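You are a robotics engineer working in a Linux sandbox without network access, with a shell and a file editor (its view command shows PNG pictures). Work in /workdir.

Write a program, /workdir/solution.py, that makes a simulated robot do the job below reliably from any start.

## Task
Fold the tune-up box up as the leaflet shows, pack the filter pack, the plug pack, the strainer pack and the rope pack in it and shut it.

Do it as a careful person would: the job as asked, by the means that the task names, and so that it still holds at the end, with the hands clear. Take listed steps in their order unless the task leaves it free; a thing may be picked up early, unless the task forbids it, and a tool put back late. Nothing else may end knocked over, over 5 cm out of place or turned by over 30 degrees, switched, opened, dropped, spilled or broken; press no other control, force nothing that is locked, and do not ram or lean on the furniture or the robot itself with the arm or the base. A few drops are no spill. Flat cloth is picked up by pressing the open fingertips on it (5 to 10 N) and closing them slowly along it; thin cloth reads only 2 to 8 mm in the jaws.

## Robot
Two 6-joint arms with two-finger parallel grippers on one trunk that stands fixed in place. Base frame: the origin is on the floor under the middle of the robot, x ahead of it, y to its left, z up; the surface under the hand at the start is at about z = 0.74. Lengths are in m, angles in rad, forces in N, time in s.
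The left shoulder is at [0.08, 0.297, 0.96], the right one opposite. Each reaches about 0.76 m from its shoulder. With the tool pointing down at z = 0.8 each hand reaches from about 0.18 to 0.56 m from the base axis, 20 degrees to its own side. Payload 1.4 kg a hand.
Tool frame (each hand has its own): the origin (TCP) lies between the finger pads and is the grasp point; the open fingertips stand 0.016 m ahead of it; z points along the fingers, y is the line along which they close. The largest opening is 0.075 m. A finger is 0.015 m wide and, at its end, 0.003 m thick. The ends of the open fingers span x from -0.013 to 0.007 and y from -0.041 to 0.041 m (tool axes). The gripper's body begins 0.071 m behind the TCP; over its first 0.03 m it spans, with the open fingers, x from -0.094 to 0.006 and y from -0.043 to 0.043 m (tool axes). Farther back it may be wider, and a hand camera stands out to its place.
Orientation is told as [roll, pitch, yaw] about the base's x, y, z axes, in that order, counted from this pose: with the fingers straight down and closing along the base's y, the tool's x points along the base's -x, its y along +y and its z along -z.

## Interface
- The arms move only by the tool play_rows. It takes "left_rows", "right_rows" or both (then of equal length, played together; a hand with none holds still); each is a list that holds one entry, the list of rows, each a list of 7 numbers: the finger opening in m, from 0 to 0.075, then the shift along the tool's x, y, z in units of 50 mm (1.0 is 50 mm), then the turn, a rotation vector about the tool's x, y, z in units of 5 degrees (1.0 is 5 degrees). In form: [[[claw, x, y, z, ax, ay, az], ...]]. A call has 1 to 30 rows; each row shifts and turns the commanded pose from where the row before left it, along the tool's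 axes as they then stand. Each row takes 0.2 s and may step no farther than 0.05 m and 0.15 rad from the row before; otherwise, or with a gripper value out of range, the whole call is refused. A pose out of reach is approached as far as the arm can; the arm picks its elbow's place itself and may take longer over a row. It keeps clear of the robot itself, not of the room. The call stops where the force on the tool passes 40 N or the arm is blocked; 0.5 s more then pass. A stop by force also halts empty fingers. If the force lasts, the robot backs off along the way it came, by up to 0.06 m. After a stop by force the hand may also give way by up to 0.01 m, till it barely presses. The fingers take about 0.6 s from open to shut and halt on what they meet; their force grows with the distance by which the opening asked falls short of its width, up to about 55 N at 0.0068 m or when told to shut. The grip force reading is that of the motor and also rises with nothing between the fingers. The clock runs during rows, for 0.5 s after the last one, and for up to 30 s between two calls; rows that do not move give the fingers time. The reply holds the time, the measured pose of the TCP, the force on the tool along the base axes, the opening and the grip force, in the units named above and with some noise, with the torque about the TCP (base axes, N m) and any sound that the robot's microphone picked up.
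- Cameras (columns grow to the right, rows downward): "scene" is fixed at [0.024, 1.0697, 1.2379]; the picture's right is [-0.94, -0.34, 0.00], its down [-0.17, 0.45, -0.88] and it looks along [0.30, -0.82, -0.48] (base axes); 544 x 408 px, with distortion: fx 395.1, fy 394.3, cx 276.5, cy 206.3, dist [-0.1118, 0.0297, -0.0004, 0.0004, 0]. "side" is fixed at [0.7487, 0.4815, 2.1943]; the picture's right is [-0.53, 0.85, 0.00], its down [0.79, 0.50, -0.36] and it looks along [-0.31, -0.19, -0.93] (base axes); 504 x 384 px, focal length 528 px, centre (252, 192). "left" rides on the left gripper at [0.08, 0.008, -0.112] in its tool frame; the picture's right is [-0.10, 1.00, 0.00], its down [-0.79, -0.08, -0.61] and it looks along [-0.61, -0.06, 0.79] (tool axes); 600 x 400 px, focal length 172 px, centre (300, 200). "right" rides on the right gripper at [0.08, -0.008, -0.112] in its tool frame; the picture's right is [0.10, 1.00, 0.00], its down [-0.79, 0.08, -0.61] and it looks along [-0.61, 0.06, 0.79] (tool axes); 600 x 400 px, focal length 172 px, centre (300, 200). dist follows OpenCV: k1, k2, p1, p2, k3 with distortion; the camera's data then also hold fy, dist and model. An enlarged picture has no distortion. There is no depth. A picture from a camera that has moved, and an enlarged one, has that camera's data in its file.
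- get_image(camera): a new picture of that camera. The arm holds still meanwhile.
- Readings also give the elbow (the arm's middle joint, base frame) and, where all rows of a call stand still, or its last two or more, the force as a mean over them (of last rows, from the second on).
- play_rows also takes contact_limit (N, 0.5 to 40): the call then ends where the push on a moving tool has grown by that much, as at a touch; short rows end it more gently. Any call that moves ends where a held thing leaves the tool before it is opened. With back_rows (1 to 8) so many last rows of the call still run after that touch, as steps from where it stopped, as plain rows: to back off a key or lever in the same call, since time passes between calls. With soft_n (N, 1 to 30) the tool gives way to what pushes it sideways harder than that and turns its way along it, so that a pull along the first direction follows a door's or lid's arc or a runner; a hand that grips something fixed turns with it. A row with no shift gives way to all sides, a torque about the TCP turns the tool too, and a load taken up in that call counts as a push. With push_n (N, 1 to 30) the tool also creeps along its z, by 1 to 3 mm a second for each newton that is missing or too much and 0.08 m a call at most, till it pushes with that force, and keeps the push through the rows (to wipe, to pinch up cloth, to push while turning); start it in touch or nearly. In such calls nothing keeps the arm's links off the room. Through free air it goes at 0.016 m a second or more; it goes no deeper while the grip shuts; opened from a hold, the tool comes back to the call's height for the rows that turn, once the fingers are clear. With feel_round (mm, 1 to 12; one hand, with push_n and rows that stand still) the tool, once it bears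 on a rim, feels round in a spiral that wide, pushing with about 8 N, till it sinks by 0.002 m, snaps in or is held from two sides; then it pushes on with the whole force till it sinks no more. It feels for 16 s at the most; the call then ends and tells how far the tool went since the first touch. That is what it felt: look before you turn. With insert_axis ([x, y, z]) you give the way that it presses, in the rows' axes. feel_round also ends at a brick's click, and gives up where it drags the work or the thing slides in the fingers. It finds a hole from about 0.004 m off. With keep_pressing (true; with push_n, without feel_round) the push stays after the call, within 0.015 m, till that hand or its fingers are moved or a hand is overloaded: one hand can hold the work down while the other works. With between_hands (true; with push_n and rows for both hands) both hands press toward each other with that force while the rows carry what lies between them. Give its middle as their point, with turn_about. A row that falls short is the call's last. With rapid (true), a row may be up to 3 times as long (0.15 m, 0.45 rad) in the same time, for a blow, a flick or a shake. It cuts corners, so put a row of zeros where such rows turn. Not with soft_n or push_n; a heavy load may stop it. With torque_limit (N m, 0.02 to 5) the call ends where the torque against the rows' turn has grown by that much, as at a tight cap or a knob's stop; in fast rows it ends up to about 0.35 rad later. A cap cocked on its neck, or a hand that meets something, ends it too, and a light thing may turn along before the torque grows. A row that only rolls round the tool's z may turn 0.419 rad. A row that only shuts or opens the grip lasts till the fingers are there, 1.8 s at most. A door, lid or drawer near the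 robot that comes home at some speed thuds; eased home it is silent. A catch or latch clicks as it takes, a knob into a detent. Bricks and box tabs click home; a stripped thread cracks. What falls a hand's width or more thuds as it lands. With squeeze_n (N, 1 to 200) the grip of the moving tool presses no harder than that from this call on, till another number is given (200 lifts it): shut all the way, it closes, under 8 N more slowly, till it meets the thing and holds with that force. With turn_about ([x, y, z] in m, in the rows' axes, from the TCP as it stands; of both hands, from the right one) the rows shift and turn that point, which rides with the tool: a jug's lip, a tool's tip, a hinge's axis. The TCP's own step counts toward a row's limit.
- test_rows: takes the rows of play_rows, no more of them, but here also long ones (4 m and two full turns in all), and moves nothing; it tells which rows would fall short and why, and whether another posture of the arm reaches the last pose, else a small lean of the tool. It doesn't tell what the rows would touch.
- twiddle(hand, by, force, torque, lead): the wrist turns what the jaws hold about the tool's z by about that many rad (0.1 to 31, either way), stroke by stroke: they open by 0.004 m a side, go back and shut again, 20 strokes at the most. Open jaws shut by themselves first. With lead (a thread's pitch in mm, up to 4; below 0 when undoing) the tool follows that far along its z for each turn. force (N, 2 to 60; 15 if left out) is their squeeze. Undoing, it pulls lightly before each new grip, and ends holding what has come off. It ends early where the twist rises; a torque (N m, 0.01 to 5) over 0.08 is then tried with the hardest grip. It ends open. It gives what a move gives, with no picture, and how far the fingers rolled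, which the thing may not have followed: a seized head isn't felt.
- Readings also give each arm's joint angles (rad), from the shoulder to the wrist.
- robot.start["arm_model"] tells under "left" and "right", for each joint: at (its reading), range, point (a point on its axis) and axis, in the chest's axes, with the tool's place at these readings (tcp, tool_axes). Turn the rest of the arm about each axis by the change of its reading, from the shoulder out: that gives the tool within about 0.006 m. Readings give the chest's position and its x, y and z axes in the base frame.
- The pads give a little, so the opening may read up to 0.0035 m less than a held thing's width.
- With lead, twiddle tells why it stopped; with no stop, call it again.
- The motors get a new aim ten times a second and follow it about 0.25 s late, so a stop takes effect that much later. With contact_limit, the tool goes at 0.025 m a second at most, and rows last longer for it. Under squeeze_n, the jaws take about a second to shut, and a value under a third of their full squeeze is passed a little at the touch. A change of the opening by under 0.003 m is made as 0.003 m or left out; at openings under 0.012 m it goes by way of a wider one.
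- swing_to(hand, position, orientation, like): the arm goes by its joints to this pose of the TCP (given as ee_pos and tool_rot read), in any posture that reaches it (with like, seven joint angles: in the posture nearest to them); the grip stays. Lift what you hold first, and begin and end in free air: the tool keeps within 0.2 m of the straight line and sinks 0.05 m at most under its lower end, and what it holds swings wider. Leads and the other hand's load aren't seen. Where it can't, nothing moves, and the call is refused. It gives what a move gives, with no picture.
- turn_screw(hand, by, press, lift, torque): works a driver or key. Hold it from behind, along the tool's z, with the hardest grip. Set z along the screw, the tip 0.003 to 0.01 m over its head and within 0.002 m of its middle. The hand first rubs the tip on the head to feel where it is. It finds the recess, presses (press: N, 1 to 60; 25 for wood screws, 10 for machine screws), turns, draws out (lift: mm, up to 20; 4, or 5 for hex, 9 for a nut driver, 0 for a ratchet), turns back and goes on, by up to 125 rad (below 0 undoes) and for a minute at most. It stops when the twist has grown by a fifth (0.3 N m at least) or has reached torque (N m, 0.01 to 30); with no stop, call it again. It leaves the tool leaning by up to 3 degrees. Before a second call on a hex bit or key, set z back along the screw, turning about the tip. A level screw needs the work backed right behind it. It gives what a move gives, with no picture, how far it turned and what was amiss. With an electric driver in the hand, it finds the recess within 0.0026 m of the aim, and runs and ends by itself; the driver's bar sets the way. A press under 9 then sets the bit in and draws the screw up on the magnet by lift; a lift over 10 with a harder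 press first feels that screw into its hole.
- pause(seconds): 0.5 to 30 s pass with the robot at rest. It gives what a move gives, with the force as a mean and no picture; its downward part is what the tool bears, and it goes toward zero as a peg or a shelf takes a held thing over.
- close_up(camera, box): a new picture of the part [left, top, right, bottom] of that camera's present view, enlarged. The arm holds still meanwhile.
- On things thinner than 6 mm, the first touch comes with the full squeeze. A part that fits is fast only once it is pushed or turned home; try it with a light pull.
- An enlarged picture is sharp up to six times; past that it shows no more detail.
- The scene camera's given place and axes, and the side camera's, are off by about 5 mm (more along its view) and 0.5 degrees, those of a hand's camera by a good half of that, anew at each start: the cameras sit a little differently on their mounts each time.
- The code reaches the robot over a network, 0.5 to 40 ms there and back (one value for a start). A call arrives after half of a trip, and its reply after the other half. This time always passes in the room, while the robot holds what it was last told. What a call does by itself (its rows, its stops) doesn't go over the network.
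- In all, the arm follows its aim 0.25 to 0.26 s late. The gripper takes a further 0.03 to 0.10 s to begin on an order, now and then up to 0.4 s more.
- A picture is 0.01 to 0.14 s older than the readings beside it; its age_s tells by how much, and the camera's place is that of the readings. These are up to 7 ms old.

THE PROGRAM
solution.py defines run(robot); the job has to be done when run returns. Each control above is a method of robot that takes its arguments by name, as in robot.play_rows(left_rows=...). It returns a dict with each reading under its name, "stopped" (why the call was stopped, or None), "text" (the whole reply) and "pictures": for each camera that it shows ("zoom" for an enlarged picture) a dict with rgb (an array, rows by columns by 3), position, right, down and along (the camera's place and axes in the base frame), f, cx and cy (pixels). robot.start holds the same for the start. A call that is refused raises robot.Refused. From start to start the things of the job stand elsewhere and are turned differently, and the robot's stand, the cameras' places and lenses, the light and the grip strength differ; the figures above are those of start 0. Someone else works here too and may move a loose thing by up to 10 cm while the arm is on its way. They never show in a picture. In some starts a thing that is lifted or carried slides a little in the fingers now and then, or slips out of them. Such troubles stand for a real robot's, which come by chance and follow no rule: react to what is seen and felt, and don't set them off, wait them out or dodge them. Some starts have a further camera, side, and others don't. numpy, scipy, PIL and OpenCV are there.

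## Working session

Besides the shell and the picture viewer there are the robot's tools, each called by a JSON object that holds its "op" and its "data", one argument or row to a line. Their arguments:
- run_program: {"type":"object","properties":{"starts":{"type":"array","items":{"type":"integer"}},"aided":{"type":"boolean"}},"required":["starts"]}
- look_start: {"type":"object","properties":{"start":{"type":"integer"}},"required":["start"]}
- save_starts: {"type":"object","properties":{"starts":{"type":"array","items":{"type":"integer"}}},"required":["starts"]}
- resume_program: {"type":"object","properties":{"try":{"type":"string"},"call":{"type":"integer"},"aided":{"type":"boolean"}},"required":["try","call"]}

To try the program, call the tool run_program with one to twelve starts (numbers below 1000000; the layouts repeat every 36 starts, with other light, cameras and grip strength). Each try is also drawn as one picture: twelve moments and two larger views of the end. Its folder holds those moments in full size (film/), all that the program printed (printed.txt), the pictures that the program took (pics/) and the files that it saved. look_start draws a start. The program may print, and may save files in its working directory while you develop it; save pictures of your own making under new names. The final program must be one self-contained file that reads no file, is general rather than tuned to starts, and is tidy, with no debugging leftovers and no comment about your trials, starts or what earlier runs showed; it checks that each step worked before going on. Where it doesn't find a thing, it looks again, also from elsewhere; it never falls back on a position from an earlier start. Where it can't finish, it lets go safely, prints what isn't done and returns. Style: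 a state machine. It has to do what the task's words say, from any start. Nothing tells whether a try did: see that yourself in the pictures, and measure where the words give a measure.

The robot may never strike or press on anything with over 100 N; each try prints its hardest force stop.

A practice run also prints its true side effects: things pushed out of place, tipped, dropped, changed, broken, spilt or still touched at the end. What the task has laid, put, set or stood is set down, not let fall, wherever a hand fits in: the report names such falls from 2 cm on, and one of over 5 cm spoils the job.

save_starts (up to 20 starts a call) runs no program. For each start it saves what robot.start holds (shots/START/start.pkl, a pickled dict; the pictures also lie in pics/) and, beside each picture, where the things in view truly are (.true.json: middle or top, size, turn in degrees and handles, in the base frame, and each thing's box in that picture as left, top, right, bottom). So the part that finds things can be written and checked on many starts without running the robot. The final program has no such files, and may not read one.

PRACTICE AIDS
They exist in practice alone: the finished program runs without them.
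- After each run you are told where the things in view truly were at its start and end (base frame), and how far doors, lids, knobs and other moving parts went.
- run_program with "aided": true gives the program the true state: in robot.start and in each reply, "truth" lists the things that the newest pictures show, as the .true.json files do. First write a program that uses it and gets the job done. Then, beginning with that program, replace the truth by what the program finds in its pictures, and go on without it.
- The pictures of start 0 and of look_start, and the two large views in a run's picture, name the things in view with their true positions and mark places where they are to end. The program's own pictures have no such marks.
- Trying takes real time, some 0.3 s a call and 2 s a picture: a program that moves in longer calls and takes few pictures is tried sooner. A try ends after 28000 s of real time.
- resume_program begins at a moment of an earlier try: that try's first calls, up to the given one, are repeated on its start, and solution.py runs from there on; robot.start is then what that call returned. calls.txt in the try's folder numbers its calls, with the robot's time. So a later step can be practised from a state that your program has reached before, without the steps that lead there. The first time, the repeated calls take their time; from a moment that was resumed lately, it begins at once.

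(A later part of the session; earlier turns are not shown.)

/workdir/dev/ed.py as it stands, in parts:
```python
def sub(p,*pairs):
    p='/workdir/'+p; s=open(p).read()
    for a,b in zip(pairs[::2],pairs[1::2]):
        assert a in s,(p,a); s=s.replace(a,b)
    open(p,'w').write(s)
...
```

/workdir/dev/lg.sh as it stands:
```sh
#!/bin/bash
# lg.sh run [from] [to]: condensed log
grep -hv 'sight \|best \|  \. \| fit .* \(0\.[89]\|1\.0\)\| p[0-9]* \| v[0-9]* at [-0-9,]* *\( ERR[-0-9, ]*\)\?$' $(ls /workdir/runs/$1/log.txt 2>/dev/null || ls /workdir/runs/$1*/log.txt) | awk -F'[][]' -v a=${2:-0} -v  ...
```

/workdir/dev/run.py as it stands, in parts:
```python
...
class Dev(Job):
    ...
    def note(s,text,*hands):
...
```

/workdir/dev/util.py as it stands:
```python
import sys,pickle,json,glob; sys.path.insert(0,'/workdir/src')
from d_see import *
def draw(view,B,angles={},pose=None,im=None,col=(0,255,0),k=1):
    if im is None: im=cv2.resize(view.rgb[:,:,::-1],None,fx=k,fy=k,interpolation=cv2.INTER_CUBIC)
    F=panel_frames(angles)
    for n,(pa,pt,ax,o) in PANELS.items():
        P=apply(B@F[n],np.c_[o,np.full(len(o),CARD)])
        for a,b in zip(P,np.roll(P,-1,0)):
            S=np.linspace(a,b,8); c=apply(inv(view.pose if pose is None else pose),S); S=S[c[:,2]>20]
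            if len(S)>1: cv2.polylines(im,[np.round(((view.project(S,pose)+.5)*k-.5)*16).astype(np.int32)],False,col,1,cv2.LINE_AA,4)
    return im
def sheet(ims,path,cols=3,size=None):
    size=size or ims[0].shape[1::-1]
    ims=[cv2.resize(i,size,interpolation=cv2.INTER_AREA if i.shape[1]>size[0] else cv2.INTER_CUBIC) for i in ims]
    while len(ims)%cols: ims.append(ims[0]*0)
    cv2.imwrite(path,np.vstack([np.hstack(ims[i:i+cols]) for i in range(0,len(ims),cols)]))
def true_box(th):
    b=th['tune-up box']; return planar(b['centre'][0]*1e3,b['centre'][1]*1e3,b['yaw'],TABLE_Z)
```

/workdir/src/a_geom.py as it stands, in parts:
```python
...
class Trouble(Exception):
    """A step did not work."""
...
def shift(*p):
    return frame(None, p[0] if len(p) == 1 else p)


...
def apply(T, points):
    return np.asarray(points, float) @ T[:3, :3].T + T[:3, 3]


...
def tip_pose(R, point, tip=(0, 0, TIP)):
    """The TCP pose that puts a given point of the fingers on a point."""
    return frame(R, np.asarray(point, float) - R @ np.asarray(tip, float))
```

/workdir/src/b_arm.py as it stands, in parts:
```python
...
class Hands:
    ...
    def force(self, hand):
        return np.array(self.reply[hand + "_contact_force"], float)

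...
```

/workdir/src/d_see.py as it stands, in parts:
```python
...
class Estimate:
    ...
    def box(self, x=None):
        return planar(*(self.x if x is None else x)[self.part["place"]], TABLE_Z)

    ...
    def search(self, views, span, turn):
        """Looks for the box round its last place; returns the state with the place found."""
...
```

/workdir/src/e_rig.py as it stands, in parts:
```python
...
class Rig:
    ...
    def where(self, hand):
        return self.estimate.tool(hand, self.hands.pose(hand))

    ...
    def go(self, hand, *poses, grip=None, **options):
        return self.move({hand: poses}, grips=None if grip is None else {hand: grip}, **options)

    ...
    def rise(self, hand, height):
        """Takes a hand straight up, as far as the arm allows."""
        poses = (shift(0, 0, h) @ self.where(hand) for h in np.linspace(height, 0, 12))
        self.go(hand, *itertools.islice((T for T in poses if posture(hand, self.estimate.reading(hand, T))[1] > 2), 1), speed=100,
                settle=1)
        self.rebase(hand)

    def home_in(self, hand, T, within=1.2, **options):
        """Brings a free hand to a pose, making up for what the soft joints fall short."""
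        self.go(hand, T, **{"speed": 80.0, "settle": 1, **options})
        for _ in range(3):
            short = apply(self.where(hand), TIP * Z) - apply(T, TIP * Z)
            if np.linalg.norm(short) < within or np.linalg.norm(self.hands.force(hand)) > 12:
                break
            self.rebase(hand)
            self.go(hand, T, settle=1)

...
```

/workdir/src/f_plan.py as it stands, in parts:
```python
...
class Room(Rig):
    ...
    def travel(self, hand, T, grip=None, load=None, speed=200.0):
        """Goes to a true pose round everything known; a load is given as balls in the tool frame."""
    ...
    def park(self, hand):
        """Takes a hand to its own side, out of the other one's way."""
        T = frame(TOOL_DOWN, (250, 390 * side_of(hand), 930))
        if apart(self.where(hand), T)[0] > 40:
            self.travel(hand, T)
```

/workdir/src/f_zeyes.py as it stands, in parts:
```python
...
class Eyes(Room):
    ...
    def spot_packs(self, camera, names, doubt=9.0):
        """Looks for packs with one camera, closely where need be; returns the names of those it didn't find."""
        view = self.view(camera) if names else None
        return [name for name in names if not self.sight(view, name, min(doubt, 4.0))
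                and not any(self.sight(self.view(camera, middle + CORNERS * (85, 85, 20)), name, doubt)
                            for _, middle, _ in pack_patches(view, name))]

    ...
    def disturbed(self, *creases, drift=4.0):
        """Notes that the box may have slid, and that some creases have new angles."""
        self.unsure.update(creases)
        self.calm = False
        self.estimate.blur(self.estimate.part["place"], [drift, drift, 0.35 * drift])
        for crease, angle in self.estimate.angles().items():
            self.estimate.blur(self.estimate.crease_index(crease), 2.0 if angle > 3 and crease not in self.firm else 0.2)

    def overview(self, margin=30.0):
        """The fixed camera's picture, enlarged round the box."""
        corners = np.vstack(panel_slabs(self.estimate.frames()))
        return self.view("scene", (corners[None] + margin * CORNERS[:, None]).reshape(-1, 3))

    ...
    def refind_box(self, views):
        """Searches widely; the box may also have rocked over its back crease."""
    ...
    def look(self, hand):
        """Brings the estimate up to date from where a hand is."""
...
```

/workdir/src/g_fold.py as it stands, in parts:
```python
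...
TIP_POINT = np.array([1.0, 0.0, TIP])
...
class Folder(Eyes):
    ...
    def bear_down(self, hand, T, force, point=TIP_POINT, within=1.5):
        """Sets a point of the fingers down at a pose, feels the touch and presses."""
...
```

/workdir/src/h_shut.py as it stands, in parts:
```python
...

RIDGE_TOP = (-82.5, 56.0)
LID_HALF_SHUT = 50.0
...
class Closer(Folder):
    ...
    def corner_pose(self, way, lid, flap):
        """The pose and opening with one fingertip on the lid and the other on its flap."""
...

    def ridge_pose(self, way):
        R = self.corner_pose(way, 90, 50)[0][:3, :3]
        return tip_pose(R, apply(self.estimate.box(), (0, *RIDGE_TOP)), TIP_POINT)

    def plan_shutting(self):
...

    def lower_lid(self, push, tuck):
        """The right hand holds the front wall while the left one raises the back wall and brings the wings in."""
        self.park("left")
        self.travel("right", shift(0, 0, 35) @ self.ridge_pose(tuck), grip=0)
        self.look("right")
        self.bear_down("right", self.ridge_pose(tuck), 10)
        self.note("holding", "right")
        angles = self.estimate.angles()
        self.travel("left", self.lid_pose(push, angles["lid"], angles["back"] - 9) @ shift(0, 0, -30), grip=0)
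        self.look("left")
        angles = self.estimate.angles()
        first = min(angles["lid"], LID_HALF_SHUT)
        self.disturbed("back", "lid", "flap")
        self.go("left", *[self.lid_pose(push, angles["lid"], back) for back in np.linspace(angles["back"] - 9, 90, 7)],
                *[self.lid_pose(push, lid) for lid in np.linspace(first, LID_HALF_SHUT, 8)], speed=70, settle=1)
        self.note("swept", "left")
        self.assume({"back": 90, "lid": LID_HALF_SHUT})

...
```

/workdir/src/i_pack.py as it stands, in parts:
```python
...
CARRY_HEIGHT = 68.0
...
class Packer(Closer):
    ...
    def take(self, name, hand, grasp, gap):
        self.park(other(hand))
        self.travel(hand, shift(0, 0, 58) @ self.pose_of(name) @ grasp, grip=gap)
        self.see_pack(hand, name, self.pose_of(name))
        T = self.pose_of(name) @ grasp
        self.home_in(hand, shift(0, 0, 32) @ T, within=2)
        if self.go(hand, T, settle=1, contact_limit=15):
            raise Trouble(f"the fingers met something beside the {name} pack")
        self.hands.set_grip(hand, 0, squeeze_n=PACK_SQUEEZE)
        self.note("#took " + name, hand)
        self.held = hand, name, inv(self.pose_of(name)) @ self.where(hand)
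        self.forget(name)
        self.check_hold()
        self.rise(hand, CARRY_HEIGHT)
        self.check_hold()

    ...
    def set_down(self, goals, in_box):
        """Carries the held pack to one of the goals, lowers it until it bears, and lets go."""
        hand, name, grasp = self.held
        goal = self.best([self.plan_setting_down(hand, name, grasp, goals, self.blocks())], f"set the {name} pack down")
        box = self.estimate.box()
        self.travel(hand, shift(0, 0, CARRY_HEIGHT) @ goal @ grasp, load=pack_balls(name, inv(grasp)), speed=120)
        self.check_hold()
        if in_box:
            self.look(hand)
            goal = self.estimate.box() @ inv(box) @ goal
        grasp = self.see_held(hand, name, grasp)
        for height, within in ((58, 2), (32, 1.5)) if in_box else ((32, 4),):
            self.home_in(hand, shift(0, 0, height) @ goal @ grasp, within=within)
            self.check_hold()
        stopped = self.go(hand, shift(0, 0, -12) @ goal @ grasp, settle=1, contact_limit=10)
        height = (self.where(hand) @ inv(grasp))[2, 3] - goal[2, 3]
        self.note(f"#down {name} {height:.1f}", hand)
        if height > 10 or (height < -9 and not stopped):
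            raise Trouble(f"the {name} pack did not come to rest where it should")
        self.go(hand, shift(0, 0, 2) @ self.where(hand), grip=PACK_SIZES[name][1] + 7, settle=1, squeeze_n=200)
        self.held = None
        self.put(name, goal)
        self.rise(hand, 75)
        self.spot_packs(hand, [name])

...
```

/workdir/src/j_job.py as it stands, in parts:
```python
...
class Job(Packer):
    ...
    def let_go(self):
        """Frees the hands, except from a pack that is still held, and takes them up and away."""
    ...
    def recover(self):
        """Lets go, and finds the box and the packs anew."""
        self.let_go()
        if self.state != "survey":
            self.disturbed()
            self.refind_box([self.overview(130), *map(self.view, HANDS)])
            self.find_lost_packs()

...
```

```bash
cd /workdir; python3 - <<'E'
import glob,re,collections,numpy as np
D=collections.defaultdict(list)
for f in glob.glob('runs/118_start*/log.txt'):
    for l in open(f):
        m=re.search(r"s roll (-?\d+) .*?F=(-?\d+),(-?\d+),(-?\d+)",l)
        if m and int(m[1]) in(-3,5,10,15,20,26,33,40): D[int(m[1])].append(np.linalg.norm([int(m[2]),int(m[3]),int(m[4])]))
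for k in sorted(D): print(k,len(D[k]),np.percentile(D[k],[0,5,25,50,75,95,100]).round())
E
grep -c "== fold_lid_edges" runs/118_start*/log.txt | tr '\n' ' '; echo;  grep -c "== raise_sides" runs/118_start*/log.txt| tr '\n' ' '; echo; grep -c "== turn_ears" runs/118_start*/log.txt| tr '\n' ' '; echo; grep -c "== roll_front" runs/118_start*/log.txt| tr '\n' ' '; grep -c "== raise_back" runs/118_start*/log.txt| tr '\n' ' '; sed -n 260,616p src/g_fold.py
```

```text
-3 2 [11. 12. 13. 14. 15. 16. 17.]
5 164 [13. 16. 20. 22. 24. 27. 35.]
10 164 [18. 22. 24. 26. 27. 28. 30.]
15 164 [23. 24. 26. 26. 27. 30. 31.]
20 164 [22. 24. 25. 26. 27. 30. 31.]
26 164 [17. 22. 24. 26. 28. 30. 31.]
33 164 [18. 21. 23. 25. 27. 29. 35.]
40 163 [17. 21. 24. 27. 28. 31. 35.]
runs/118_start1/log.txt:12 runs/118_start10/log.txt:12 runs/118_start11/log.txt:12 runs/118_start12/log.txt:12 runs/118_start14/log.txt:14 runs/118_start28/log.txt:12 runs/118_start35/log.txt:12 runs/118_start6/log.txt:12 runs/118_start7/log.txt:13 runs/118_start8/log.txt:12 
runs/118_start1/log.txt:12 runs/118_start10/log.txt:9 runs/118_start11/log.txt:11 runs/118_start12/log.txt:11 runs/118_start14/log.txt:11 runs/118_start28/log.txt:11 runs/118_start35/log.txt:12 runs/118_start6/log.txt:10 runs/118_start7/log.txt:12 runs/118_start8/log.txt:11 
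runs/118_start1/log.txt:5 runs/118_start10/log.txt:5 runs/118_start11/log.txt:5 runs/118_start12/log.txt:5 runs/118_start14/log.txt:6 runs/118_start28/log.txt:5 runs/118_start35/log.txt:5 runs/118_start6/log.txt:6 runs/118_start7/log.txt:5 runs/118_start8/log.txt:5 
runs/118_start1/log.txt:3 runs/118_start10/log.txt:3 runs/118_start11/log.txt:3 runs/118_start12/log.txt:3 runs/118_start14/log.txt:3 runs/118_start28/log.txt:3 runs/118_start35/log.txt:3 runs/118_start6/log.txt:3 runs/118_start7/log.txt:3 runs/118_start8/log.txt:3 runs/118_start1/log.txt:2 runs/118_start10/log.txt:2 runs/118_start11/log.txt:2 runs/118_start12/log.txt:2 runs/118_start14/log.txt:2 runs/118_start28/log.txt:2 runs/118_start35/log.txt:2 runs/118_start6/log.txt:2 runs/118_start7/log.txt:2 runs/118_start8/log.txt:2         self.look(p.hand)

    # -- moving the blank

    def take_wall(self, hand, grasp, gap, squeeze):
        """Grips a wall by its faces, at a pose given relative to the floor."""
        self.travel(hand, self.estimate.frames()["floor"] @ grasp @ shift(0, 0, -45), grip=gap)
        self.look(hand)
        self.home_in(hand, self.estimate.frames()["floor"] @ grasp, within=2)
        self.hands.set_grip(hand, 0, squeeze_n=squeeze)
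        self.note("#gripped", hand)
        if not 1.2 < self.hands.gap(hand) < 14:
            raise Trouble("the fingers missed the wall")

    def leeway(self, place):
        """How much room the blank, as it is folded now, would have at a place; below zero it doesn't fit."""
        move, frames = place @ inv(self.estimate.box()), self.estimate.frames()
        shapes = [frames, self.estimate.frames(changes={"back": 0})] if self.tilt() else [frames]
        edges = apply(move, np.vstack([edge_points(shape) for shape in shapes]))
        middles = [apply(move @ frames[name], point) for name, point in (("back", (0, 110, 0)), (self.estimate.lying_on, (0, 0, 0)))]
        return min(min(map(self.inland, middles)) - 75,
                   Blocks({"plate": PLATE, **self.things}).gaps(np.c_[edges, np.full(len(edges), 10.0)]).min())

    def plan_drag(self, goal):
        """Picks a hand and its grasp on a raised side wall, relative to the floor."""
        box, floor, angles, rated = self.estimate.box(), self.estimate.frames()["floor"], self.estimate.angles(), []
        if min(self.leeway(blend(box, goal, s)) for s in (1, 0.75, 0.5, 0.25)) < min(0, self.leeway(box)) - 2:
            raise NoRoom("something is in the blank's way")
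        blocks, upright = self.blocks(), floor[:3, :3].T @ box[:3, :3]
        walls = [wall for wall in SIDES if angles[wall] > 28]
        for hand, wall, along, side, pitch in itertools.product(HANDS, walls, (-40, 0, 40), (-1, 1), (-20, 0, 20)):
            lean = 0.0 if angles[wall] > 60 else 80 - angles[wall]
            point = apply(panel_frames(angles)[wall], spot_on(wall, along, 28) + CARD / 2 * Z)
            grasp = tip_pose(upright @ rot(PANELS[wall][2], -lean) @ aim(-Z, side * Y) @ rot(Y, pitch), point, TIP_POINT)
            poses = [floor @ grasp @ shift(0, 0, -45), floor @ grasp]
            ease = min(self.ease(hand, poses, 30, [*SIDES, *self.low_panels()], blocks),
                       *(self.joint_room(hand, blend(box, goal, s) @ inv(box) @ floor @ grasp) - 5 for s in (0.5, 1)))
            rated.append((ease - 0.1 * abs(pitch) - 0.3 * lean - 5 * (hand == "right") if ease >= 0 else -99, (hand, grasp)))
        return self.best(rated, "take hold of the blank")

    def drag(self, goal):
        """Takes a raised side wall by its faces and slides the blank to a new place."""
        hand, grasp = self.plan_drag(goal)
        self.park(other(hand))
        self.take_wall(hand, grasp, 36, 25)
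        box = self.estimate.box()
        grasp = inv(box) @ self.where(hand)
        self.disturbed(*(SIDES if self.estimate.angles()["front"] < 60 else ()), drift=8)
        self.go(hand, *[blend(box, goal, s) @ grasp for s in np.linspace(0, 1, 6)[1:]], speed=90, turn=20, settle=2)
        self.home_in(hand, goal @ grasp, within=2)
        self.note("dragged", hand)
        self.estimate.move_box(self.where(hand) @ inv(grasp))
        self.go(hand, self.where(hand), grip=30, settle=2, squeeze_n=200)
        self.go(hand, self.where(hand) @ shift(0, 0, -60), speed=120, settle=1)
        self.rebase(hand)
        self.look(hand)

    def plan_at(self, place, plan, fussiness):
        """Whether the blank could be moved to a place, and a step could be done there with something to spare."""
        here = self.estimate.box()
        try:
            self.plan_drag(place)
            self.estimate.move_box(place)
            self.plan_with(plan, fussiness)
            return True
        except NoRoom:
            return False
        finally:
            self.estimate.move_box(here)

    def plan_with(self, plan, fussiness):
        self.fussiness = fussiness
        try:
            return plan()
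        finally:
            self.fussiness = 0.0

    def settle(self, plan, liked):
        """Returns a plan for a step. If there is no comfortable one here, the blank is first moved to a place that has one,
        as near as may be to one of the liked places (x, y, yaw)."""
        with contextlib.suppress(NoRoom):
            return self.plan_with(plan, self.caution)
        places = sorted(STATIONS, key=lambda place: min(np.linalg.norm(np.subtract(place, p) / (20, 45, 10)) for p in liked))
        places = list(itertools.islice((place for place in (planar(*p, TABLE_Z) for p in places) if self.leeway(place) > 0), 30))
        for fussiness in (self.caution + 6, 2):
            place = next((place for place in places if self.plan_at(place, plan, fussiness)), None)
            if place is not None:
                self.drag(place)
                break
        return plan()

    def stroke(self, hand, T, way, force):
        """Sets the closed fingertips down at a pose and draws them along, pressing lightly."""
        self.home_in(hand, shift(0, 0, HOVER) @ T, within=2)
        aims = [self.pushing(hand, shift(s * way) @ T, -force * Z, TIP_POINT) for s in np.linspace(0, 1, 5)]
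        self.go(hand, aims[0], speed=25, settle=1)
        self.note("pressed", hand)
        self.go(hand, *aims[1:], speed=50, settle=1)
        self.note("pulled", hand)
        self.lift_off(hand)

    def pull_in(self):
        """Stands the fingertips on the table behind the flat blank and draws it nearer by its edge."""
        box, blocks, rated = self.estimate.box(), self.blocks(), []
        length = min(max(box[0, 3] - 425, 40), self.inland(box[:3, 3]) - 125)
        way = -(length + 12) * box[:3, 0]
        if length < 15 or self.leeway(shift(way) @ box) < min(0, self.leeway(box)):
            raise NoRoom("no room to draw the blank nearer")
        for (cost, *spot), tilt, camera in itertools.product(PULLING_SPOTS, range(0, 61, 6), (0, -25, 25, -55, 55)):
            inward = heading(arm_base("left") - apply(box, spot))
            T = tip_pose(leaning(tilt, inward, inward + camera), apply(box, spot), (7, 0, TIP))
            ease = self.ease("left", [shift(0, 0, 50) @ T, T, shift(way) @ T], 0, EVERYTHING, blocks, 6)
            rated.append((ease - cost - 0.1 * tilt - 0.02 * abs(camera), inv(box) @ T))
        T = self.best(rated, "reach behind the blank")
        self.park("right")
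        self.travel("left", shift(0, 0, 50) @ box @ T, grip=0)
        self.look("left")
        self.stroke("left", self.estimate.box() @ T, way, 5)
        self.estimate.move_box(shift(way * length / (length + 12)) @ self.estimate.box())
        self.disturbed(drift=15)
        self.look("left")

    # -- turning the ears in

    def touching(self, R, angles, panel, spot):
        """The pose in which the closed fingers touch a panel's outer face at a spot, or else its free edge."""
        F = self.estimate.frames(changes=angles)[panel]
        normal = -F[:3, 2]
        T = tip_pose(R, apply(F, spot) - normal * (TIP_CORNERS @ R.T @ normal).min(), TIP_POINT)
        away = normal if normal[2] > 0.5 else unit(normal * (1, 1, 0))
        slab = Blocks({panel: panel_block(panel, F)})
        balls = finger_balls(T, 0)
        step = 0.0
        while (depth := -slab.gaps(balls + np.r_[step * away, 0])[0]) > 0.5:
            step += depth
        return shift(step * away) @ T

    def ear_pose(self, ear, R, angle):
        side = PANELS[ear][0]
        spot = spot_on(ear, np.sign(PANELS[side][1][0]) * 120, 45)
        return self.touching(R, {ear: angle, side: FORK_ANGLE}, ear, spot)

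    def fork_poses(self, side, end):
        """Poses in which the fingers stand on the floor at one end of a side wall, with the wall between them."""
        _, point, axis, _ = PANELS[side]
        for along, camera, pitch in itertools.product((36, 48, 60), (-1, 1), (-32, -22, -12, 0, 12, 22, 32)):
            R = rot(axis, FORK_ANGLE - 90) @ aim(-Z, camera * Y) @ rot(Y, pitch)
            tip = (np.interp(pitch, (-5, 5), (-5, 7)), 0, TIP)
            yield 0.1 * abs(pitch), self.estimate.box() @ tip_pose(R, (point[0], end * along, CARD), tip)

    def ear_ways(self, hand, ear):
        """Tool orientations to push an ear with."""
        side, angles, ways = PANELS[ear][0], (-20, 0, 35, 70, 110, EAR_PEAK), []
        blocks = [self.blocks({ear: max(a, 0), side: FORK_ANGLE}) for a in angles]
        touched = [ear, *self.low_panels()]
        for tilt, R in leanings((0, 14, 26)):
            if posture(hand, self.ear_pose(ear, R, 90))[1] > 5:
                poses = [self.ear_pose(ear, R, a) for a in angles]
                ways.append(self.way_through(hand, poses, [0] * len(poses), touched, blocks, 0.1 * tilt, R))
        return ways

    def hover_over(self, hand, T, height, grip):
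        """Goes above a pose on the box and looks; returns the pose, corrected by what was seen."""
        on_box = inv(self.estimate.box()) @ T
        self.travel(hand, shift(0, 0, height) @ T, grip=grip)
        self.look(hand)
        return self.estimate.box() @ on_box

    def fork(self, hand, T):
        """Keeps a side wall upright between the fingers and presses the blank down."""
        T = self.hover_over(hand, T, 72, 36)
        self.go(hand, shift(0, 0, 20) @ T, shift(0, 0, HOVER) @ T, grip=[36, 24], speed=70)
        self.hands.set_grip(hand, 5)
        self.bear_down(hand, T, 17, within=4)
        self.holder = hand
        self.note("#fork", hand)

    def push_ear(self, hand, ear, R):
        self.hover_over(hand, self.ear_pose(ear, R, self.estimate.angles()[ear] - 22), 50, 0)
        self.disturbed(ear, PANELS[ear][0])
        poses = [self.ear_pose(ear, R, a) for a in np.linspace(self.estimate.angles()[ear] - 22, EAR_PEAK, 9)]
        self.go(hand, *poses, speed=70, settle=1)
        self.note("peak", hand)
        self.hands.pause(8)
        back = [self.ear_pose(ear, R, a) for a in np.linspace(EAR_PEAK, 60, 4)[1:]]
        self.go(hand, *back, shift(0, 0, 50) @ back[-1], speed=100)

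    def plan_back_ear(self, ear):
        side, touched = PANELS[ear][0], [PANELS[ear][0], *self.low_panels()]
        blocks = self.blocks({ear: EAR_PEAK, side: FORK_ANGLE})
        holds = [(self.ease("right", [T, shift(0, 0, 50) @ T], 30, touched, blocks), cost, T)
                 for cost, T in self.fork_poses(side, -1) if self.inland(apply(T, TIP_POINT)) > 4]
        ways = self.ear_ways("left", ear) if any(hold[0] >= 0 for hold in holds) else []
        return self.plan_together("left", [ways], holds, "turn the " + ear + " in")

    def turn_back_ear(self, ear, hold, turns):
        """The right hand keeps the side wall from tipping in, which would jam the ear on the card below."""
        self.park("left")
        self.fork("right", hold)
        self.push_ear("left", ear, turns[0])
        self.lift_off("right", 70, gap=30)
        self.look("left")

    def plan_front_ear(self, ear):
        spots = [(0.04 * abs(u) + 0.04 * (60 - v), (u, v)) for u in (-35, 0, 35) for v in (20, 50)]
        ways = self.ear_ways("right", ear)
        holds = self.floor_holds("left", spots, self.blocks({ear: 140})) if any(way[0] >= 0 for way in ways) else []
        return self.plan_together("right", [ways], holds, "turn the " + ear + " in")

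    def turn_front_ear(self, ear, hold, turns):
        """The back ears now prop the side walls, so the left hand only holds the floor."""
        self.park("right")
        self.hold_down("left", hold)
        self.push_ear("right", ear, turns[0])
        self.lift_off("left", 70)
        self.look("right")

    # -- rolling the front wall over

    def front_path(self):
        """Stages (pose, opening, push) in which the inner fingertip raises the front wall and wraps the inner wall
        round the ears, while the outer finger comes to back the front wall."""
        box = self.estimate.box()
        return [(box @ tip_pose(rot(X, lean) @ aim(-Z, -X), (-40, w - 86.6, z), (1, gap / 2, TIP)), gap, box[:3, 1:3] @ push)
                for w, z, *push, lean, gap in FRONT_SWEEP]

    def palm_on_ridge(self):
        """The pose in which the fingers enclose the front wall and the palm's edge rests on it."""
        return self.estimate.box() @ tip_pose(rot(Y, 24) @ aim(-Z, -X), (68, -83.3, 57), PALM_EDGE)

    def plan_front(self):
        touched = ["front", "ridge", "inner", "near front ear", "far front ear", *self.low_panels()]
        blocks = self.blocks({"front": 90, "ridge": 90, "inner": 90})
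        poses, gaps, _ = zip(*self.front_path())
        ease, cost, balls, _ = self.way_through("right", poses, gaps, touched, blocks, 0.0, None)
        if ease >= 0:
            ease = min(ease, self.joint_room("right", shift(0, 10, -10) @ self.palm_on_ridge()) - 14 - self.fussiness)
            balls = np.vstack([balls, coarse_balls("right", self.palm_on_ridge(), 13)]) + (0, 0, 0, 10)
        spots = [(0.1 * abs(u + 35), (u, v)) for u in (-35, -10) for v in (35, 55)]
        return self.plan_together("right", [[(ease, cost, balls, None)]], self.floor_holds("left", spots, blocks),
                                  "roll the front wall over")[0]

    def sweep(self, path):
        """Follows the stages, makes up for the wrist giving way inward, and holds back where the load grows high."""
        hand, inward, aside, lowest = "right", self.estimate.box()[:3, 1], 0.0, -np.inf
        for T, gap, push in path:
            tip = (1, gap / 2, TIP)
            aimed = shift(aside * inward) @ self.pushing(hand, T, push, tip)
            aimed[2, 3] = max(aimed[2, 3], lowest)
            self.go(hand, aimed, grip=gap, settle=1, speed=50, turn=20, squeeze_n=20)
            self.note(f"sweep {aside:.0f} {ints(apply(inv(self.estimate.box()) @ self.where(hand), tip) + (0, 86.6, 0))}", hand)
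            aside = np.clip(aside + 0.6 * (apply(T, tip) - apply(self.where(hand), tip)) @ inward, -10, 0)
            lowest = aimed[2, 3] - (30 - self.hands.force(hand)[2]) / 1.5

    def lock_front(self):
        """Presses the ridge down with the palm and works the inner wall to and fro until its tabs click in."""
        hand = "right"
        self.hands.set_grip(hand, 0, squeeze_n=25)
        self.note("shut", hand)
        self.hands.set_grip(hand, 13, squeeze_n=200)
        T, inward = self.palm_on_ridge(), self.estimate.box()[:3, 1]
        T = shift(inward * ((apply(self.where(hand), TIP_POINT) - apply(T, TIP_POINT)) @ inward)) @ T
        self.go(hand, shift(0, 0, 8) @ T, speed=40, turn=15, settle=1)
        for depth in (0, 4, 8, 12):
            self.go(hand, shift(0, 0, -depth) @ T, speed=25, settle=1)
            self.note(f"down {depth}", hand)
            if self.hands.heard_click or self.hands.force(hand)[2] > 14:
                break
        force = 24.0
        for _ in range(8):
            for act in (lambda: self.press(hand, T[:3, :3], PALM_EDGE, force),
                        lambda: self.hands.set_grip(hand, 0, squeeze_n=30),
                        lambda: self.press(hand, T[:3, :3], PALM_EDGE, force + 3, grip=13, squeeze_n=200)):
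                if self.hands.heard_click:
                    return
                act()
                self.note("work", hand)
            force = min(force + 3, 34)

    def roll_front(self, hold):
        """The wall counts as locked if the tabs clicked in and it is then seen to stay upright."""
        self.park("right")
        self.hold_down("left", hold)
        self.travel("right", shift(0, 0, 50) @ self.front_path()[0][0], grip=0)
        self.look("right")
        path = self.front_path()
        self.disturbed("front", "ridge")
        self.hands.heard_click = False
        self.home_in("right", path[0][0], within=2)
        with contextlib.suppress(Trouble):
            self.sweep(path[1:])
            self.lock_front()
        if self.hands.heard_click:
            self.assume(LOCKED, 1.0)
            self.unsure = {"front"}
        self.go("right", shift(0, 0, 10) @ self.where("right"), grip=16, speed=60, squeeze_n=200)
        self.go("right", shift(0, 0, 10) @ self.front_path()[-1][0], speed=60, turn=20)
        self.lift_off("right", 60, gap=30 if self.hands.heard_click else 16)
        self.lift_off("left", 70)
        self.look("left")
        if self.hands.heard_click and self.estimate.angles()["front"] > 80:
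            self.assume(LOCKED, 0.5)
            self.firm |= set(LOCKED)

    # -- folding the back wall up, with the lid on the table

    def tilt(self):
        return self.estimate.angles()["back"] if self.estimate.lying_on == "back" else 0.0

    def tipped(self, tilt):
        return {"lying on": "back", "back": tilt}

    def plan_rock(self, tilts, heights):
        """Picks a grasp on a side wall, with the fingertips at one of the heights, that can follow the tilts."""
        stages, rated = (self.tilt(), *tilts), []
        floors = [self.estimate.frames(changes=self.tipped(tilt))["floor"] for tilt in stages]
        blocks = [self.blocks(self.tipped(tilt)) for tilt in (stages[0], *stages, stages[-1])]
        for u, v, z, side, pitch in itertools.product((-96.5, 96.5), (-25, 0, 25), heights, (-1, 1), range(0, 41, 4)):
            grasp = tip_pose(aim(-Z, side * Y) @ rot(Y, side * pitch), (u, v, z), TIP_POINT)
            poses = [F @ grasp for F in floors]
            poses = [poses[0] @ shift(0, 0, -45), *poses, poses[-1] @ shift(0, 0, -45)]
            rated.append((self.ease("left", poses, 20, SIDES, blocks, 4) - 0.4 * z, (grasp, tilts)))
        return self.best(rated, "tip the tray")

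    def rock(self, grasp, tilts):
        """Takes the tray by a side wall and tips it about the back crease.

        At low tilts the crease is kept just off the table, since pressing it down would twist the wall in the fingers.
        It is set down before the fingers open, since the least drop would rock the tray back."""
        hand = "left"
        self.park(other(hand))
        self.take_wall(hand, grasp, 30, 200)
        grasp = inv(self.estimate.frames()["floor"]) @ self.where(hand)
        pivot = apply(inv(grasp), PANELS["back"][1])
        self.disturbed(drift=8)
        for a, b in zip((self.tilt(), *tilts), tilts):
            floors = [shift(0, 0, np.interp(t, (0, 6, 40, 70), (2, 8, 8, 0))) @ self.estimate.frames(changes=self.tipped(t))["floor"]
                      for t in np.linspace(a, b, 2 + int(abs(b - a) / 6))]
            self.go(hand, *[self.pushing(hand, F @ grasp, -2 * Z, pivot) for F in floors], speed=60, turn=18, settle=2)
            self.note(f"tilt {b}", hand)
            if self.hands.gap(hand) < 1:
                self.disturbed("back")
                raise Trouble("the wall slipped out of the fingers")
            if b > a:
                self.estimate.lying_on = "back"
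                self.assume({"back": BACK_AT_REST}, 6.0)
                self.hands.pause(10)
        self.go(hand, self.estimate.frames(changes=self.tipped(tilts[-1]))["floor"] @ grasp, speed=15, settle=2)
        self.note("set", hand)
        self.go(hand, self.where(hand), grip=30, settle=2, squeeze_n=200)
        self.note("opened", hand)
        self.go(hand, self.where(hand) @ shift(0, 0, -45), speed=100)
        self.rebase(hand)
        if tilts[-1] <= 0:
            self.estimate.lying_on = "floor"
            self.disturbed("back")
        self.look(hand)
```

```bash
cd /workdir; cat dev/ed.py; python3 - <<'E'
import sys; sys.path.insert(0,'dev')
from ed import *
sub('src/e_rig.py','''    def home_in(self, hand, T''','''    def lower(self, hand, T):
        """Lowers a hand toward a pose; returns whether it came to bear on something on the way.

        The joints' friction can feign a touch, so each one is tried with a slight push."""
        for _ in range(5):
            if not self.go(hand, T, settle=1, contact_limit=10):
                return False
            self.go(hand, shift(0, 0, -4) @ self.where(hand), speed=25, settle=1)
            self.note("#tried", hand)
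            if self.hands.force(hand)[2] > 4.5:
                break
        return True

    def home_in(self, hand, T''')
sub('src/i_pack.py','''        if self.go(hand, T, settle=1, contact_limit=15):
''','''        if self.lower(hand, T):
''','''        stopped = self.go(hand, shift(0, 0, -12) @ goal @ grasp, settle=1, contact_limit=10)
''','''        bears = self.lower(hand, shift(0, 0, -12) @ goal @ grasp)
''','''        if height > 10 or (height < -9 and not stopped):
''','''        if height > 10 or (height < -9 and not bears):
            self.rise(hand, CARRY_HEIGHT)
            self.spot_packs(hand, list(self.packed))
''')
sub('src/h_shut.py','''RIDGE_TOP = (-82.5, 56.0)''','''RIDGE_TOP = (-83.5, 56.0)''',
'''    def ridge_pose(self, way):
        R = self.corner_pose(way, 90, 50)[0][:3, :3]
        return tip_pose(R, apply(self.estimate.box(), (0, *RIDGE_TOP)), TIP_POINT)
''','''    def ridge_pose(self, way, inward=0.0):
        R = self.corner_pose(way, 90, 50)[0][:3, :3]
        return tip_pose(R, apply(self.estimate.box(), (0, *RIDGE_TOP) + inward * Y), TIP_POINT)
''','''    def lower_lid(self, push, tuck):
        """The right hand holds the front wall while the left one raises the back wall and brings the wings in."""
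        self.park("left")
        self.travel("right", shift(0, 0, 35) @ self.ridge_pose(tuck), grip=0)
        self.look("right")
        self.bear_down("right", self.ridge_pose(tuck), 10)
        self.note("holding", "right")
''','''    def hold_ridge(self, tuck):
        """Presses on the narrow top of the front wall, and feels for it to either side if the fingertips slide past."""
        self.travel("right", shift(0, 0, 35) @ self.ridge_pose(tuck), grip=0)
        for inward in (0, -5, 5, -10):
            self.look("right")
            with contextlib.suppress(Trouble):
                return self.bear_down("right", self.ridge_pose(tuck, inward), 10)
            self.rise("right", 45)
            self.disturbed()
        raise Trouble("the fingers missed the front wall")

    def lower_lid(self, push, tuck):
        """The right hand holds the front wall while the left one raises the back wall and brings the wings in."""
        self.park("left")
        self.hold_ridge(tuck)
        self.note("holding", "right")
''')
sub('src/j_job.py','''        """Lets go, and finds the box and the packs anew."""
        self.let_go()
        if self.state != "survey":
            self.disturbed()
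            self.refind_box([self.overview(130), *map(self.view, HANDS)])
''','''        """Lets go, and finds the box and the packs anew. Creases that were moved stay in doubt until the next close look."""
        self.let_go()
        if self.state != "survey":
            moved = set(self.unsure)
            self.disturbed()
            self.refind_box([self.overview(130), *map(self.view, HANDS)])
            self.disturbed(*moved, drift=1.0)
''')
E
cat > solution.py <<'E'
import sys; sys.path.insert(0,'/workdir/dev')
from run import *
def run(robot): go(robot,resume=('118_start12',870),stop_at=lambda R:R.tries.get("get over the troubles",0)>3)
E
```

```text
def sub(p,*pairs):
    p='/workdir/'+p; s=open(p).read()
    for a,b in zip(pairs[::2],pairs[1::2]):
        assert a in s,(p,a); s=s.replace(a,b)
    open(p,'w').write(s)
def cut(p,a,b,new):
    p='/workdir/'+p; s=open(p).read(); i=s.index(a); j=s.index(b,i) if b else len(s); open(p,'w').write(s[:i]+new+s[j:])
```

{"op": "resume_program", "data": {
  "try": "118_start12",
  "call": 870,
  "aided": true
}}

```text
start 12: the program ran to its end; ended at 1504 s after 53 calls; force stops 0; side effects: none; picture: runs/119_start12/film.png
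truly, at the start (base frame, m): tune-up box middle [0.418, 0.307, 0.741], turned 9.0 degrees; filter pack middle [0.433, -0.122, 0.753], turned 108.0 degrees; tune-up box inside top [0.418, 0.308, 0.743], turned 9.0 degrees; plug pack middle [0.611, -0.142, 0.752], turned 5.0 degrees; strainer pack middle [0.599, -0.054, 0.754], turned -161.0 degrees; rope pack middle [0.501, 0.038, 0.752], turned -65.0 degrees; tune-up box left front ear middle [0.315, 0.175, 0.741], turned to -0.0 degrees (shut 90.0, open 0.0); tune-up box front wall middle [0.437, 0.195, 0.741], turned to -0.0 degrees (shut 90.0, open 0.0); tune-up box wall top middle [0.442, 0.165, 0.741], turned to -0.0 degrees (shut 90.0, open 0.0); tune-up box inner wall middle [0.447, 0.136, 0.741], turned to -0.0 degrees (shut 90.0, open 0.0); tune-up box left side middle [0.297, 0.286, 0.741], turned to 0.0 degrees (shut 90.0, open 0.0); tune-up box right front ear middle [0.558, 0.216, 0.741], turned to -0.0 degrees (shut 90.0, open 0.0); tune-up box left back ear middle [0.278, 0.397, 0.741], turned to 0.0 degrees (shut 90.0, open 0.0); tune-up box right side middle [0.54, 0.327, 0.741], turned to 0.0 degrees (shut 90.0, open 0.0); tune-up box back wall middle [0.4, 0.418, 0.741], turned to -0.0 degrees (shut 90.0, open 0.0); tune-up box right back ear middle [0.521, 0.438, 0.741], turned to 0.0 degrees (shut 90.0, open 0.0)
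truly, at the end (base frame, m): tune-up box middle [0.39, 0.004, 0.741], turned 0.0 degrees; filter pack middle [0.417, -0.021, 0.756], turned 0.0 degrees; plug pack middle [0.327, -0.021, 0.755], turned 90.0 degrees; strainer pack middle [0.354, 0.054, 0.757], turned -180.0 degrees; rope pack middle [0.434, 0.046, 0.755], turned -180.0 degrees; tune-up box left front ear middle [0.323, -0.079, 0.768], turned to 89.6 degrees (shut 90.0, open 0.0); tune-up box left back ear middle [0.322, 0.088, 0.768], turned to 89.5 degrees (shut 90.0, open 0.0); tune-up box wall top middle [0.39, -0.079, 0.795], turned to 87.6 degrees (shut 90.0, open 0.0); tune-up box front wall middle [0.39, -0.082, 0.768], turned to 89.5 degrees (shut 90.0, open 0.0); tune-up box back wall middle [0.39, 0.092, 0.768], turned to 87.6 degrees (shut 90.0, open 0.0); tune-up box inner wall middle [0.39, -0.075, 0.769], turned to 91.7 degrees (shut 90.0, open 0.0); tune-up box lid flap middle [0.39, -0.071, 0.773], turned to 87.4 degrees (shut 90.0, open 0.0); tune-up box right front ear middle [0.458, -0.079, 0.768], turned to 89.6 degrees (shut 90.0, open 0.0); tune-up box right back ear middle [0.457, 0.088, 0.768], turned to 89.5 degrees (shut 90.0, open 0.0); tune-up box left lid wing middle [0.298, 0.008, 0.774], turned to 90.2 degrees (shut 90.0, open 0.0); tune-up box left side middle [0.293, 0.004, 0.768], turned to 90.1 degrees (shut 90.0, open 0.0)
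truly, parts that move: tune-up box left front ear turns from 90 (shut) to 0 (open) degrees: -0 at the start, -6.7 to 136.3 on the way, 89.6 at the end; tune-up box front wall turns from 90 (shut) to 0 (open) degrees: -0 at the start, -0.1 to 90.9 on the way, 89.5 at the end; tune-up box wall top turns from 90 (shut) to 0 (open) degrees: -0 at the start, -0 to 88.7 on the way, 87.6 at the end; tune-up box inner wall turns from 90 (shut) to 0 (open) degrees: -0 at the start, -0.1 to 121.5 on the way, 91.7 at the end; tune-up box left side turns from 90 (shut) to 0 (open) degrees: 0 at the start, 0 to 139.2 on the way, 90.1 at the end; tune-up box right front ear turns from 90 (shut) to 0 (open) degrees: -0 at the start, -1.4 to 144.9 on the way, 89.6 at the end; tune-up box left back ear turns from 90 (shut) to 0 (open) degrees: 0 at the start, -6.8 to 142.9 on the way, 89.5 at the end; tune-up box right side turns from 90 (shut) to 0 (open) degrees: 0 at the start, 0 to 135.5 on the way, 89.3 at the end
The box is folded, packed and shut.
END done 923
```

```bash
cd /workdir; W=150 dev/lg.sh 119_start12 | head -14; cat > solution.py <<'E'
import sys; sys.path.insert(0,'/workdir/dev')
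from run import *
def run(robot): go(robot,resume=('118_start8',884),stop_at=lambda R:R.tries.get("get over the troubles",0)>5)
E
```

```text
[870] 1406s == shut_lid {F=90 R=88 I=92 B=35 T=56 nS=90 nFE=90 nBE=86 nW=91 fS=89 fFE=90 fBE=84 fW=94} <moved 0,0,0>
[872] 1411s    v164 at 389,8,-1 R=80/88 I=99/92
[882] 1420s    v166 at 383,6,-1 R=80/88 I=99/92
[889] 1427s touched 6 | r -1,-89,52 F=0,-1,6 g=0.0/41N
[890] 1428s pressed | r -1,-91,51 F=2,1,8 g=0.0/41N
[890] 1428s holding | r -1,-91,51 F=2,1,8 g=0.0/41N
[892] 1431s    v167 at 383,6,-1 R=80/88 I=99/92
[894] 1440s swept {B=90 L=50} | l 0,50,91 F=0,-1,4 g=0.0/40N
[896] 1447s taken {L=61 nBE=90 fBE=90} | l 1,52,89 F=-1,1,2 g=0.0/40N | r -1,-60,122 F=5,3,1 g=48.7/0N
[897] 1451s backed | l -1,94,37 F=0,0,0 g=0.0/40N | r -1,-60,122 F=2,2,1 g=48.7/0N
[898] 1453s tuck 63 85 x=0,0,0 {L=67 T=69} | l -1,94,37 F=0,0,-1 g=0.0/40N | r -1,-61,111 F=3,1,0 g=40.8/0N
[899] 1454s tuck 63 85 x=-1,5,1 {B=88 T=72} | l -1,94,37 F=-2,2,-1 g=0.0/40N | r -2,-57,112 F=-1,-3,1 g=40.8/1N
[900] 1455s tuck 63 85 x=-2,7,1 {T=74} | l 0,94,37 F=-2,3,0 g=0.0/40N | r -1,-56,112 F=-3,-3,2 g=40.8/1N
[901] 1456s tuck 64 102 x=-2,7,1 {B=85 L=72 T=89} | l 0,95,36 F=0,3,0 g=0.0/40N | r -1,-55,105 F=-3,-4,2 g=35.0/1N
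```

{"op": "resume_program", "data": {
  "try": "118_start8",
  "call": 884,
  "aided": true
}}

```text
start 8: the program ran to its end; ended at 1474 s after 79 calls; force stops 1, the hardest at 41 N; side effects: kit fuel is still touched; picture: runs/120_start8/film.png
truly, at the start (base frame, m): tune-up box middle [0.452, 0.157, 0.741], turned 15.0 degrees; filter pack middle [0.327, -0.216, 0.753], turned -94.0 degrees; tune-up box inside top [0.451, 0.159, 0.743], turned 15.0 degrees; plug pack middle [0.59, -0.083, 0.752], turned 9.0 degrees; strainer pack middle [0.541, -0.201, 0.754], turned 44.0 degrees; rope pack middle [0.516, -0.363, 0.752], turned -31.0 degrees; tune-up box left side middle [0.333, 0.125, 0.741], turned to 0.0 degrees (shut 90.0, open 0.0); tune-up box left front ear middle [0.363, 0.016, 0.741], turned to -0.0 degrees (shut 90.0, open 0.0); tune-up box left back ear middle [0.303, 0.233, 0.741], turned to 0.0 degrees (shut 90.0, open 0.0); tune-up box front wall middle [0.482, 0.048, 0.741], turned to -0.0 degrees (shut 90.0, open 0.0); tune-up box back wall middle [0.422, 0.266, 0.741], turned to -0.0 degrees (shut 90.0, open 0.0); tune-up box wall top middle [0.49, 0.019, 0.741], turned to -0.0 degrees (shut 90.0, open 0.0); tune-up box inner wall middle [0.497, -0.009, 0.741], turned to -0.0 degrees (shut 90.0, open 0.0); tune-up box left lid wing middle [0.284, 0.344, 0.741], turned to 0.0 degrees (shut 90.0, open 0.0); tune-up box right side middle [0.571, 0.19, 0.741], turned to 0.0 degrees (shut 90.0, open 0.0); tune-up box lid middle [0.393, 0.371, 0.741], turned to 0.0 degrees (shut 90.0, open 0.0)
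truly, at the end (base frame, m): tune-up box middle [0.436, -0.019, 0.741], turned 22.0 degrees; filter pack middle [0.47, -0.037, 0.756], turned 21.0 degrees; tune-up box inside top [0.436, -0.018, 0.743], turned 22.0 degrees; plug pack middle [0.392, -0.062, 0.755], turned 112.0 degrees; strainer pack middle [0.389, 0.017, 0.877], turned 22.0 degrees; rope pack middle [0.516, -0.363, 0.752], turned -31.0 degrees; tune-up box left back ear middle [0.343, 0.034, 0.768], turned to 87.0 degrees (shut 90.0, open 0.0); tune-up box left side middle [0.347, -0.055, 0.768], turned to 90.8 degrees (shut 90.0, open 0.0); tune-up box back wall middle [0.396, 0.081, 0.757], turned to 35.0 degrees (shut 90.0, open 0.0); tune-up box left lid wing middle [0.281, 0.122, 0.837], turned to 91.0 degrees (shut 90.0, open 0.0); tune-up box right back ear middle [0.467, 0.086, 0.769], turned to 84.5 degrees (shut 90.0, open 0.0); tune-up box lid middle [0.363, 0.164, 0.818], turned to -0.9 degrees (shut 90.0, open 0.0); tune-up box wall top middle [0.467, -0.097, 0.795], turned to 81.7 degrees (shut 90.0, open 0.0); tune-up box inner wall middle [0.466, -0.093, 0.769], turned to 97.4 degrees (shut 90.0, open 0.0); tune-up box right side middle [0.526, 0.017, 0.768], turned to 88.8 degrees (shut 90.0, open 0.0); tune-up box left front ear middle [0.405, -0.122, 0.768], turned to 89.6 degrees (shut 90.0, open 0.0)
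truly, parts that move: tune-up box left side turns from 90 (shut) to 0 (open) degrees: 0 at the start, 0 to 138.8 on the way, 90.8 at the end; tune-up box left front ear turns from 90 (shut) to 0 (open) degrees: -0 at the start, -6.2 to 143.9 on the way, 89.6 at the end; tune-up box left back ear turns from 90 (shut) to 0 (open) degrees: 0 at the start, -6.4 to 141.1 on the way, 87 at the end; tune-up box front wall turns from 90 (shut) to 0 (open) degrees: -0 at the start, -0.1 to 91.3 on the way, 89.5 at the end; tune-up box back wall turns from 90 (shut) to 0 (open) degrees: -0 at the start, -0.1 to 90.5 on the way, 35 at the end; tune-up box wall top turns from 90 (shut) to 0 (open) degrees: -0 at the start, -0 to 81.9 on the way, 81.7 at the end; tune-up box inner wall turns from 90 (shut) to 0 (open) degrees: -0 at the start, -0 to 121.4 on the way, 97.4 at the end; tune-up box left lid wing turns from 90 (shut) to 0 (open) degrees: 0 at the start, 0 to 152.9 on the way, 91 at the end
pack: the strainer pack did not come to rest where it should
pack: the strainer pack did not come to rest where it should
pack: the strainer pack did not come to rest where it should
pack: the strainer pack did not come to rest where it should
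END pack 963
```

```bash
cd /workdir; grep -v "sight \|best " runs/120_start8/log.txt | cut -c1-150 | head -24; sed -n '/^\[89[1-6]\]/p' runs/120_start8/texts.txt | sed 's/left_[a-z_ ]*: [^|]*| //g; s/| right_elbow.*N | /|/' | cut -c1-480
```

```text
[884] 1406s == pack {F=90 R=82 I=97 B=35 T=56 nS=91 nFE=90 nBE=87 nW=91 fS=89 fFE=90 fBE=85 fW=91} <moved 0,0,0>
[887] 1415s fit r 0 0.86 d=0,2,0
[887] 1415s    v173 at 438,-21,22 
[888] 1415s held strainer -5,-2,0 0,0,0 1.4 0.53
[892] 1420s    !! stopped in row 2 (right hand): the force changed by as much as was asked; the  | r -38,49,29 F=-2,-1,0 g=29.0/10N
[893] 1421s tried | r -38,49,28 F=5,2,7 g=29.0/10N
[893] 1421s down strainer 19.6 | r -38,49,28 F=5,2,7 g=29.0/10N
[896] 1422s    p176 filter off by 4,-1 0
[896] 1422s    p175 plug off by 5,-3 -2
[896] 1422s RECOVER the strainer pack did not come to rest where it should
[901] 1425s fit s+l+r 130 0.91 d=0,-2,0
[901] 1425s    v179 at 439,-22,22 
[902] 1425s    p180 rope off by 0,-6 -0
[902] 1425s == pack
[905] 1429s fit r+s 24 0.94 d=0,-1,0
[905] 1429s    v182 at 438,-23,22 
[906] 1429s held strainer -6,-2,0 0,0,0 1.5 0.53
[913] 1436s    !! stopped in row 2 (right hand): the force changed by as much as was asked; the  | r -37,48,28 F=-4,-1,0 g=29.0/10N
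[914] 1438s tried | r -37,48,28 F=3,1,7 g=29.0/10N
[914] 1438s down strainer 19.3 | r -37,48,28 F=3,1,7 g=29.0/10N
[917] 1439s    p185 filter off by 3,-3 0
[917] 1439s    p184 plug off by 6,-5 -2
[917] 1439s RECOVER the strainer pack did not come to rest where it should
[922] 1442s fit s+l+r 130 0.97 d=0,1,0
[891] play_rows {} time: 1418.1 | right_ee_pos: [0.3851, 0.0218, 0.7991] | right_tool_rot: [-0.022, -0.032, 0.41] | right_contact_force: [-1.9, -1.2, -0.2] | right_wrist_torque: [-0.02, 0.02, 0.01] | right_finger_gap: 0.029 | right_grip_force: 10.0 | right_joint angles: [0.759, 1.035, 0.0, 0.993, 1.091, 1.602, 0.347] | right_elbow: [0.2391, -0.13, 1.095] | right joints allow a turn about the tool's z of: [1.745, -2.443] | chest position: [0.0, 0.0001, 0.9599] | chest axes: [[
[892] play_rows {'contact_limit': 10} time: 1419.6 | right_ee_pos: [0.3847, 0.0211, 0.7886] | right_tool_rot: [-0.022, -0.032, 0.41] | right_contact_force: [-1.5, -1.7, 0.0] | right_wrist_torque: [-0.05, -0.01, 0.02] | right_finger_gap: 0.029 | right_grip_force: 10.1 | right_joint angles: [0.757, 1.045, 0.0, 1.016, 1.059, 1.602, 0.347] |stopped in row 2 (right hand): the force on the tool changed by as much as was asked; the commanded pose now lies on the row's line, as far a
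[893] play_rows {} time: 1420.6 | right_ee_pos: [0.3843, 0.0215, 0.7875] | right_tool_rot: [-0.021, -0.033, 0.41] | right_contact_force: [4.3, 3.4, 6.6] | right_wrist_torque: [-0.04, -0.04, 0.05] | right_finger_gap: 0.029 | right_grip_force: 9.9 | right_joint angles: [0.759, 1.044, 0.0, 1.025, 1.049, 1.602, 0.349] | right_elbow: [0.2399, -0.1289, 1.0931] | right joints allow a turn about the tool's z of: [1.745, -2.443] | chest position: [-0.0001, 0.0001, 0.9599] | chest axes
[894] play_rows {} time: 1422.1 | right_ee_pos: [0.3844, 0.0204, 0.8506] | right_tool_rot: [-0.021, -0.033, 0.41] | right_contact_force: [-0.2, 0.0, -1.2] | right_wrist_torque: [0.0, -0.08, 0.04] | right_finger_gap: 0.029 | right_grip_force: 10.1 | right_joint angles: [0.757, 0.984, 0.0, 0.883, 1.251, 1.602, 0.347] | right_elbow: [0.2338, -0.1349, 1.1061] | right joints allow a turn about the tool's z of: [1.745, -2.443] | chest position: [0.0, 0.0001, 0.9599] | chest axes: [
```

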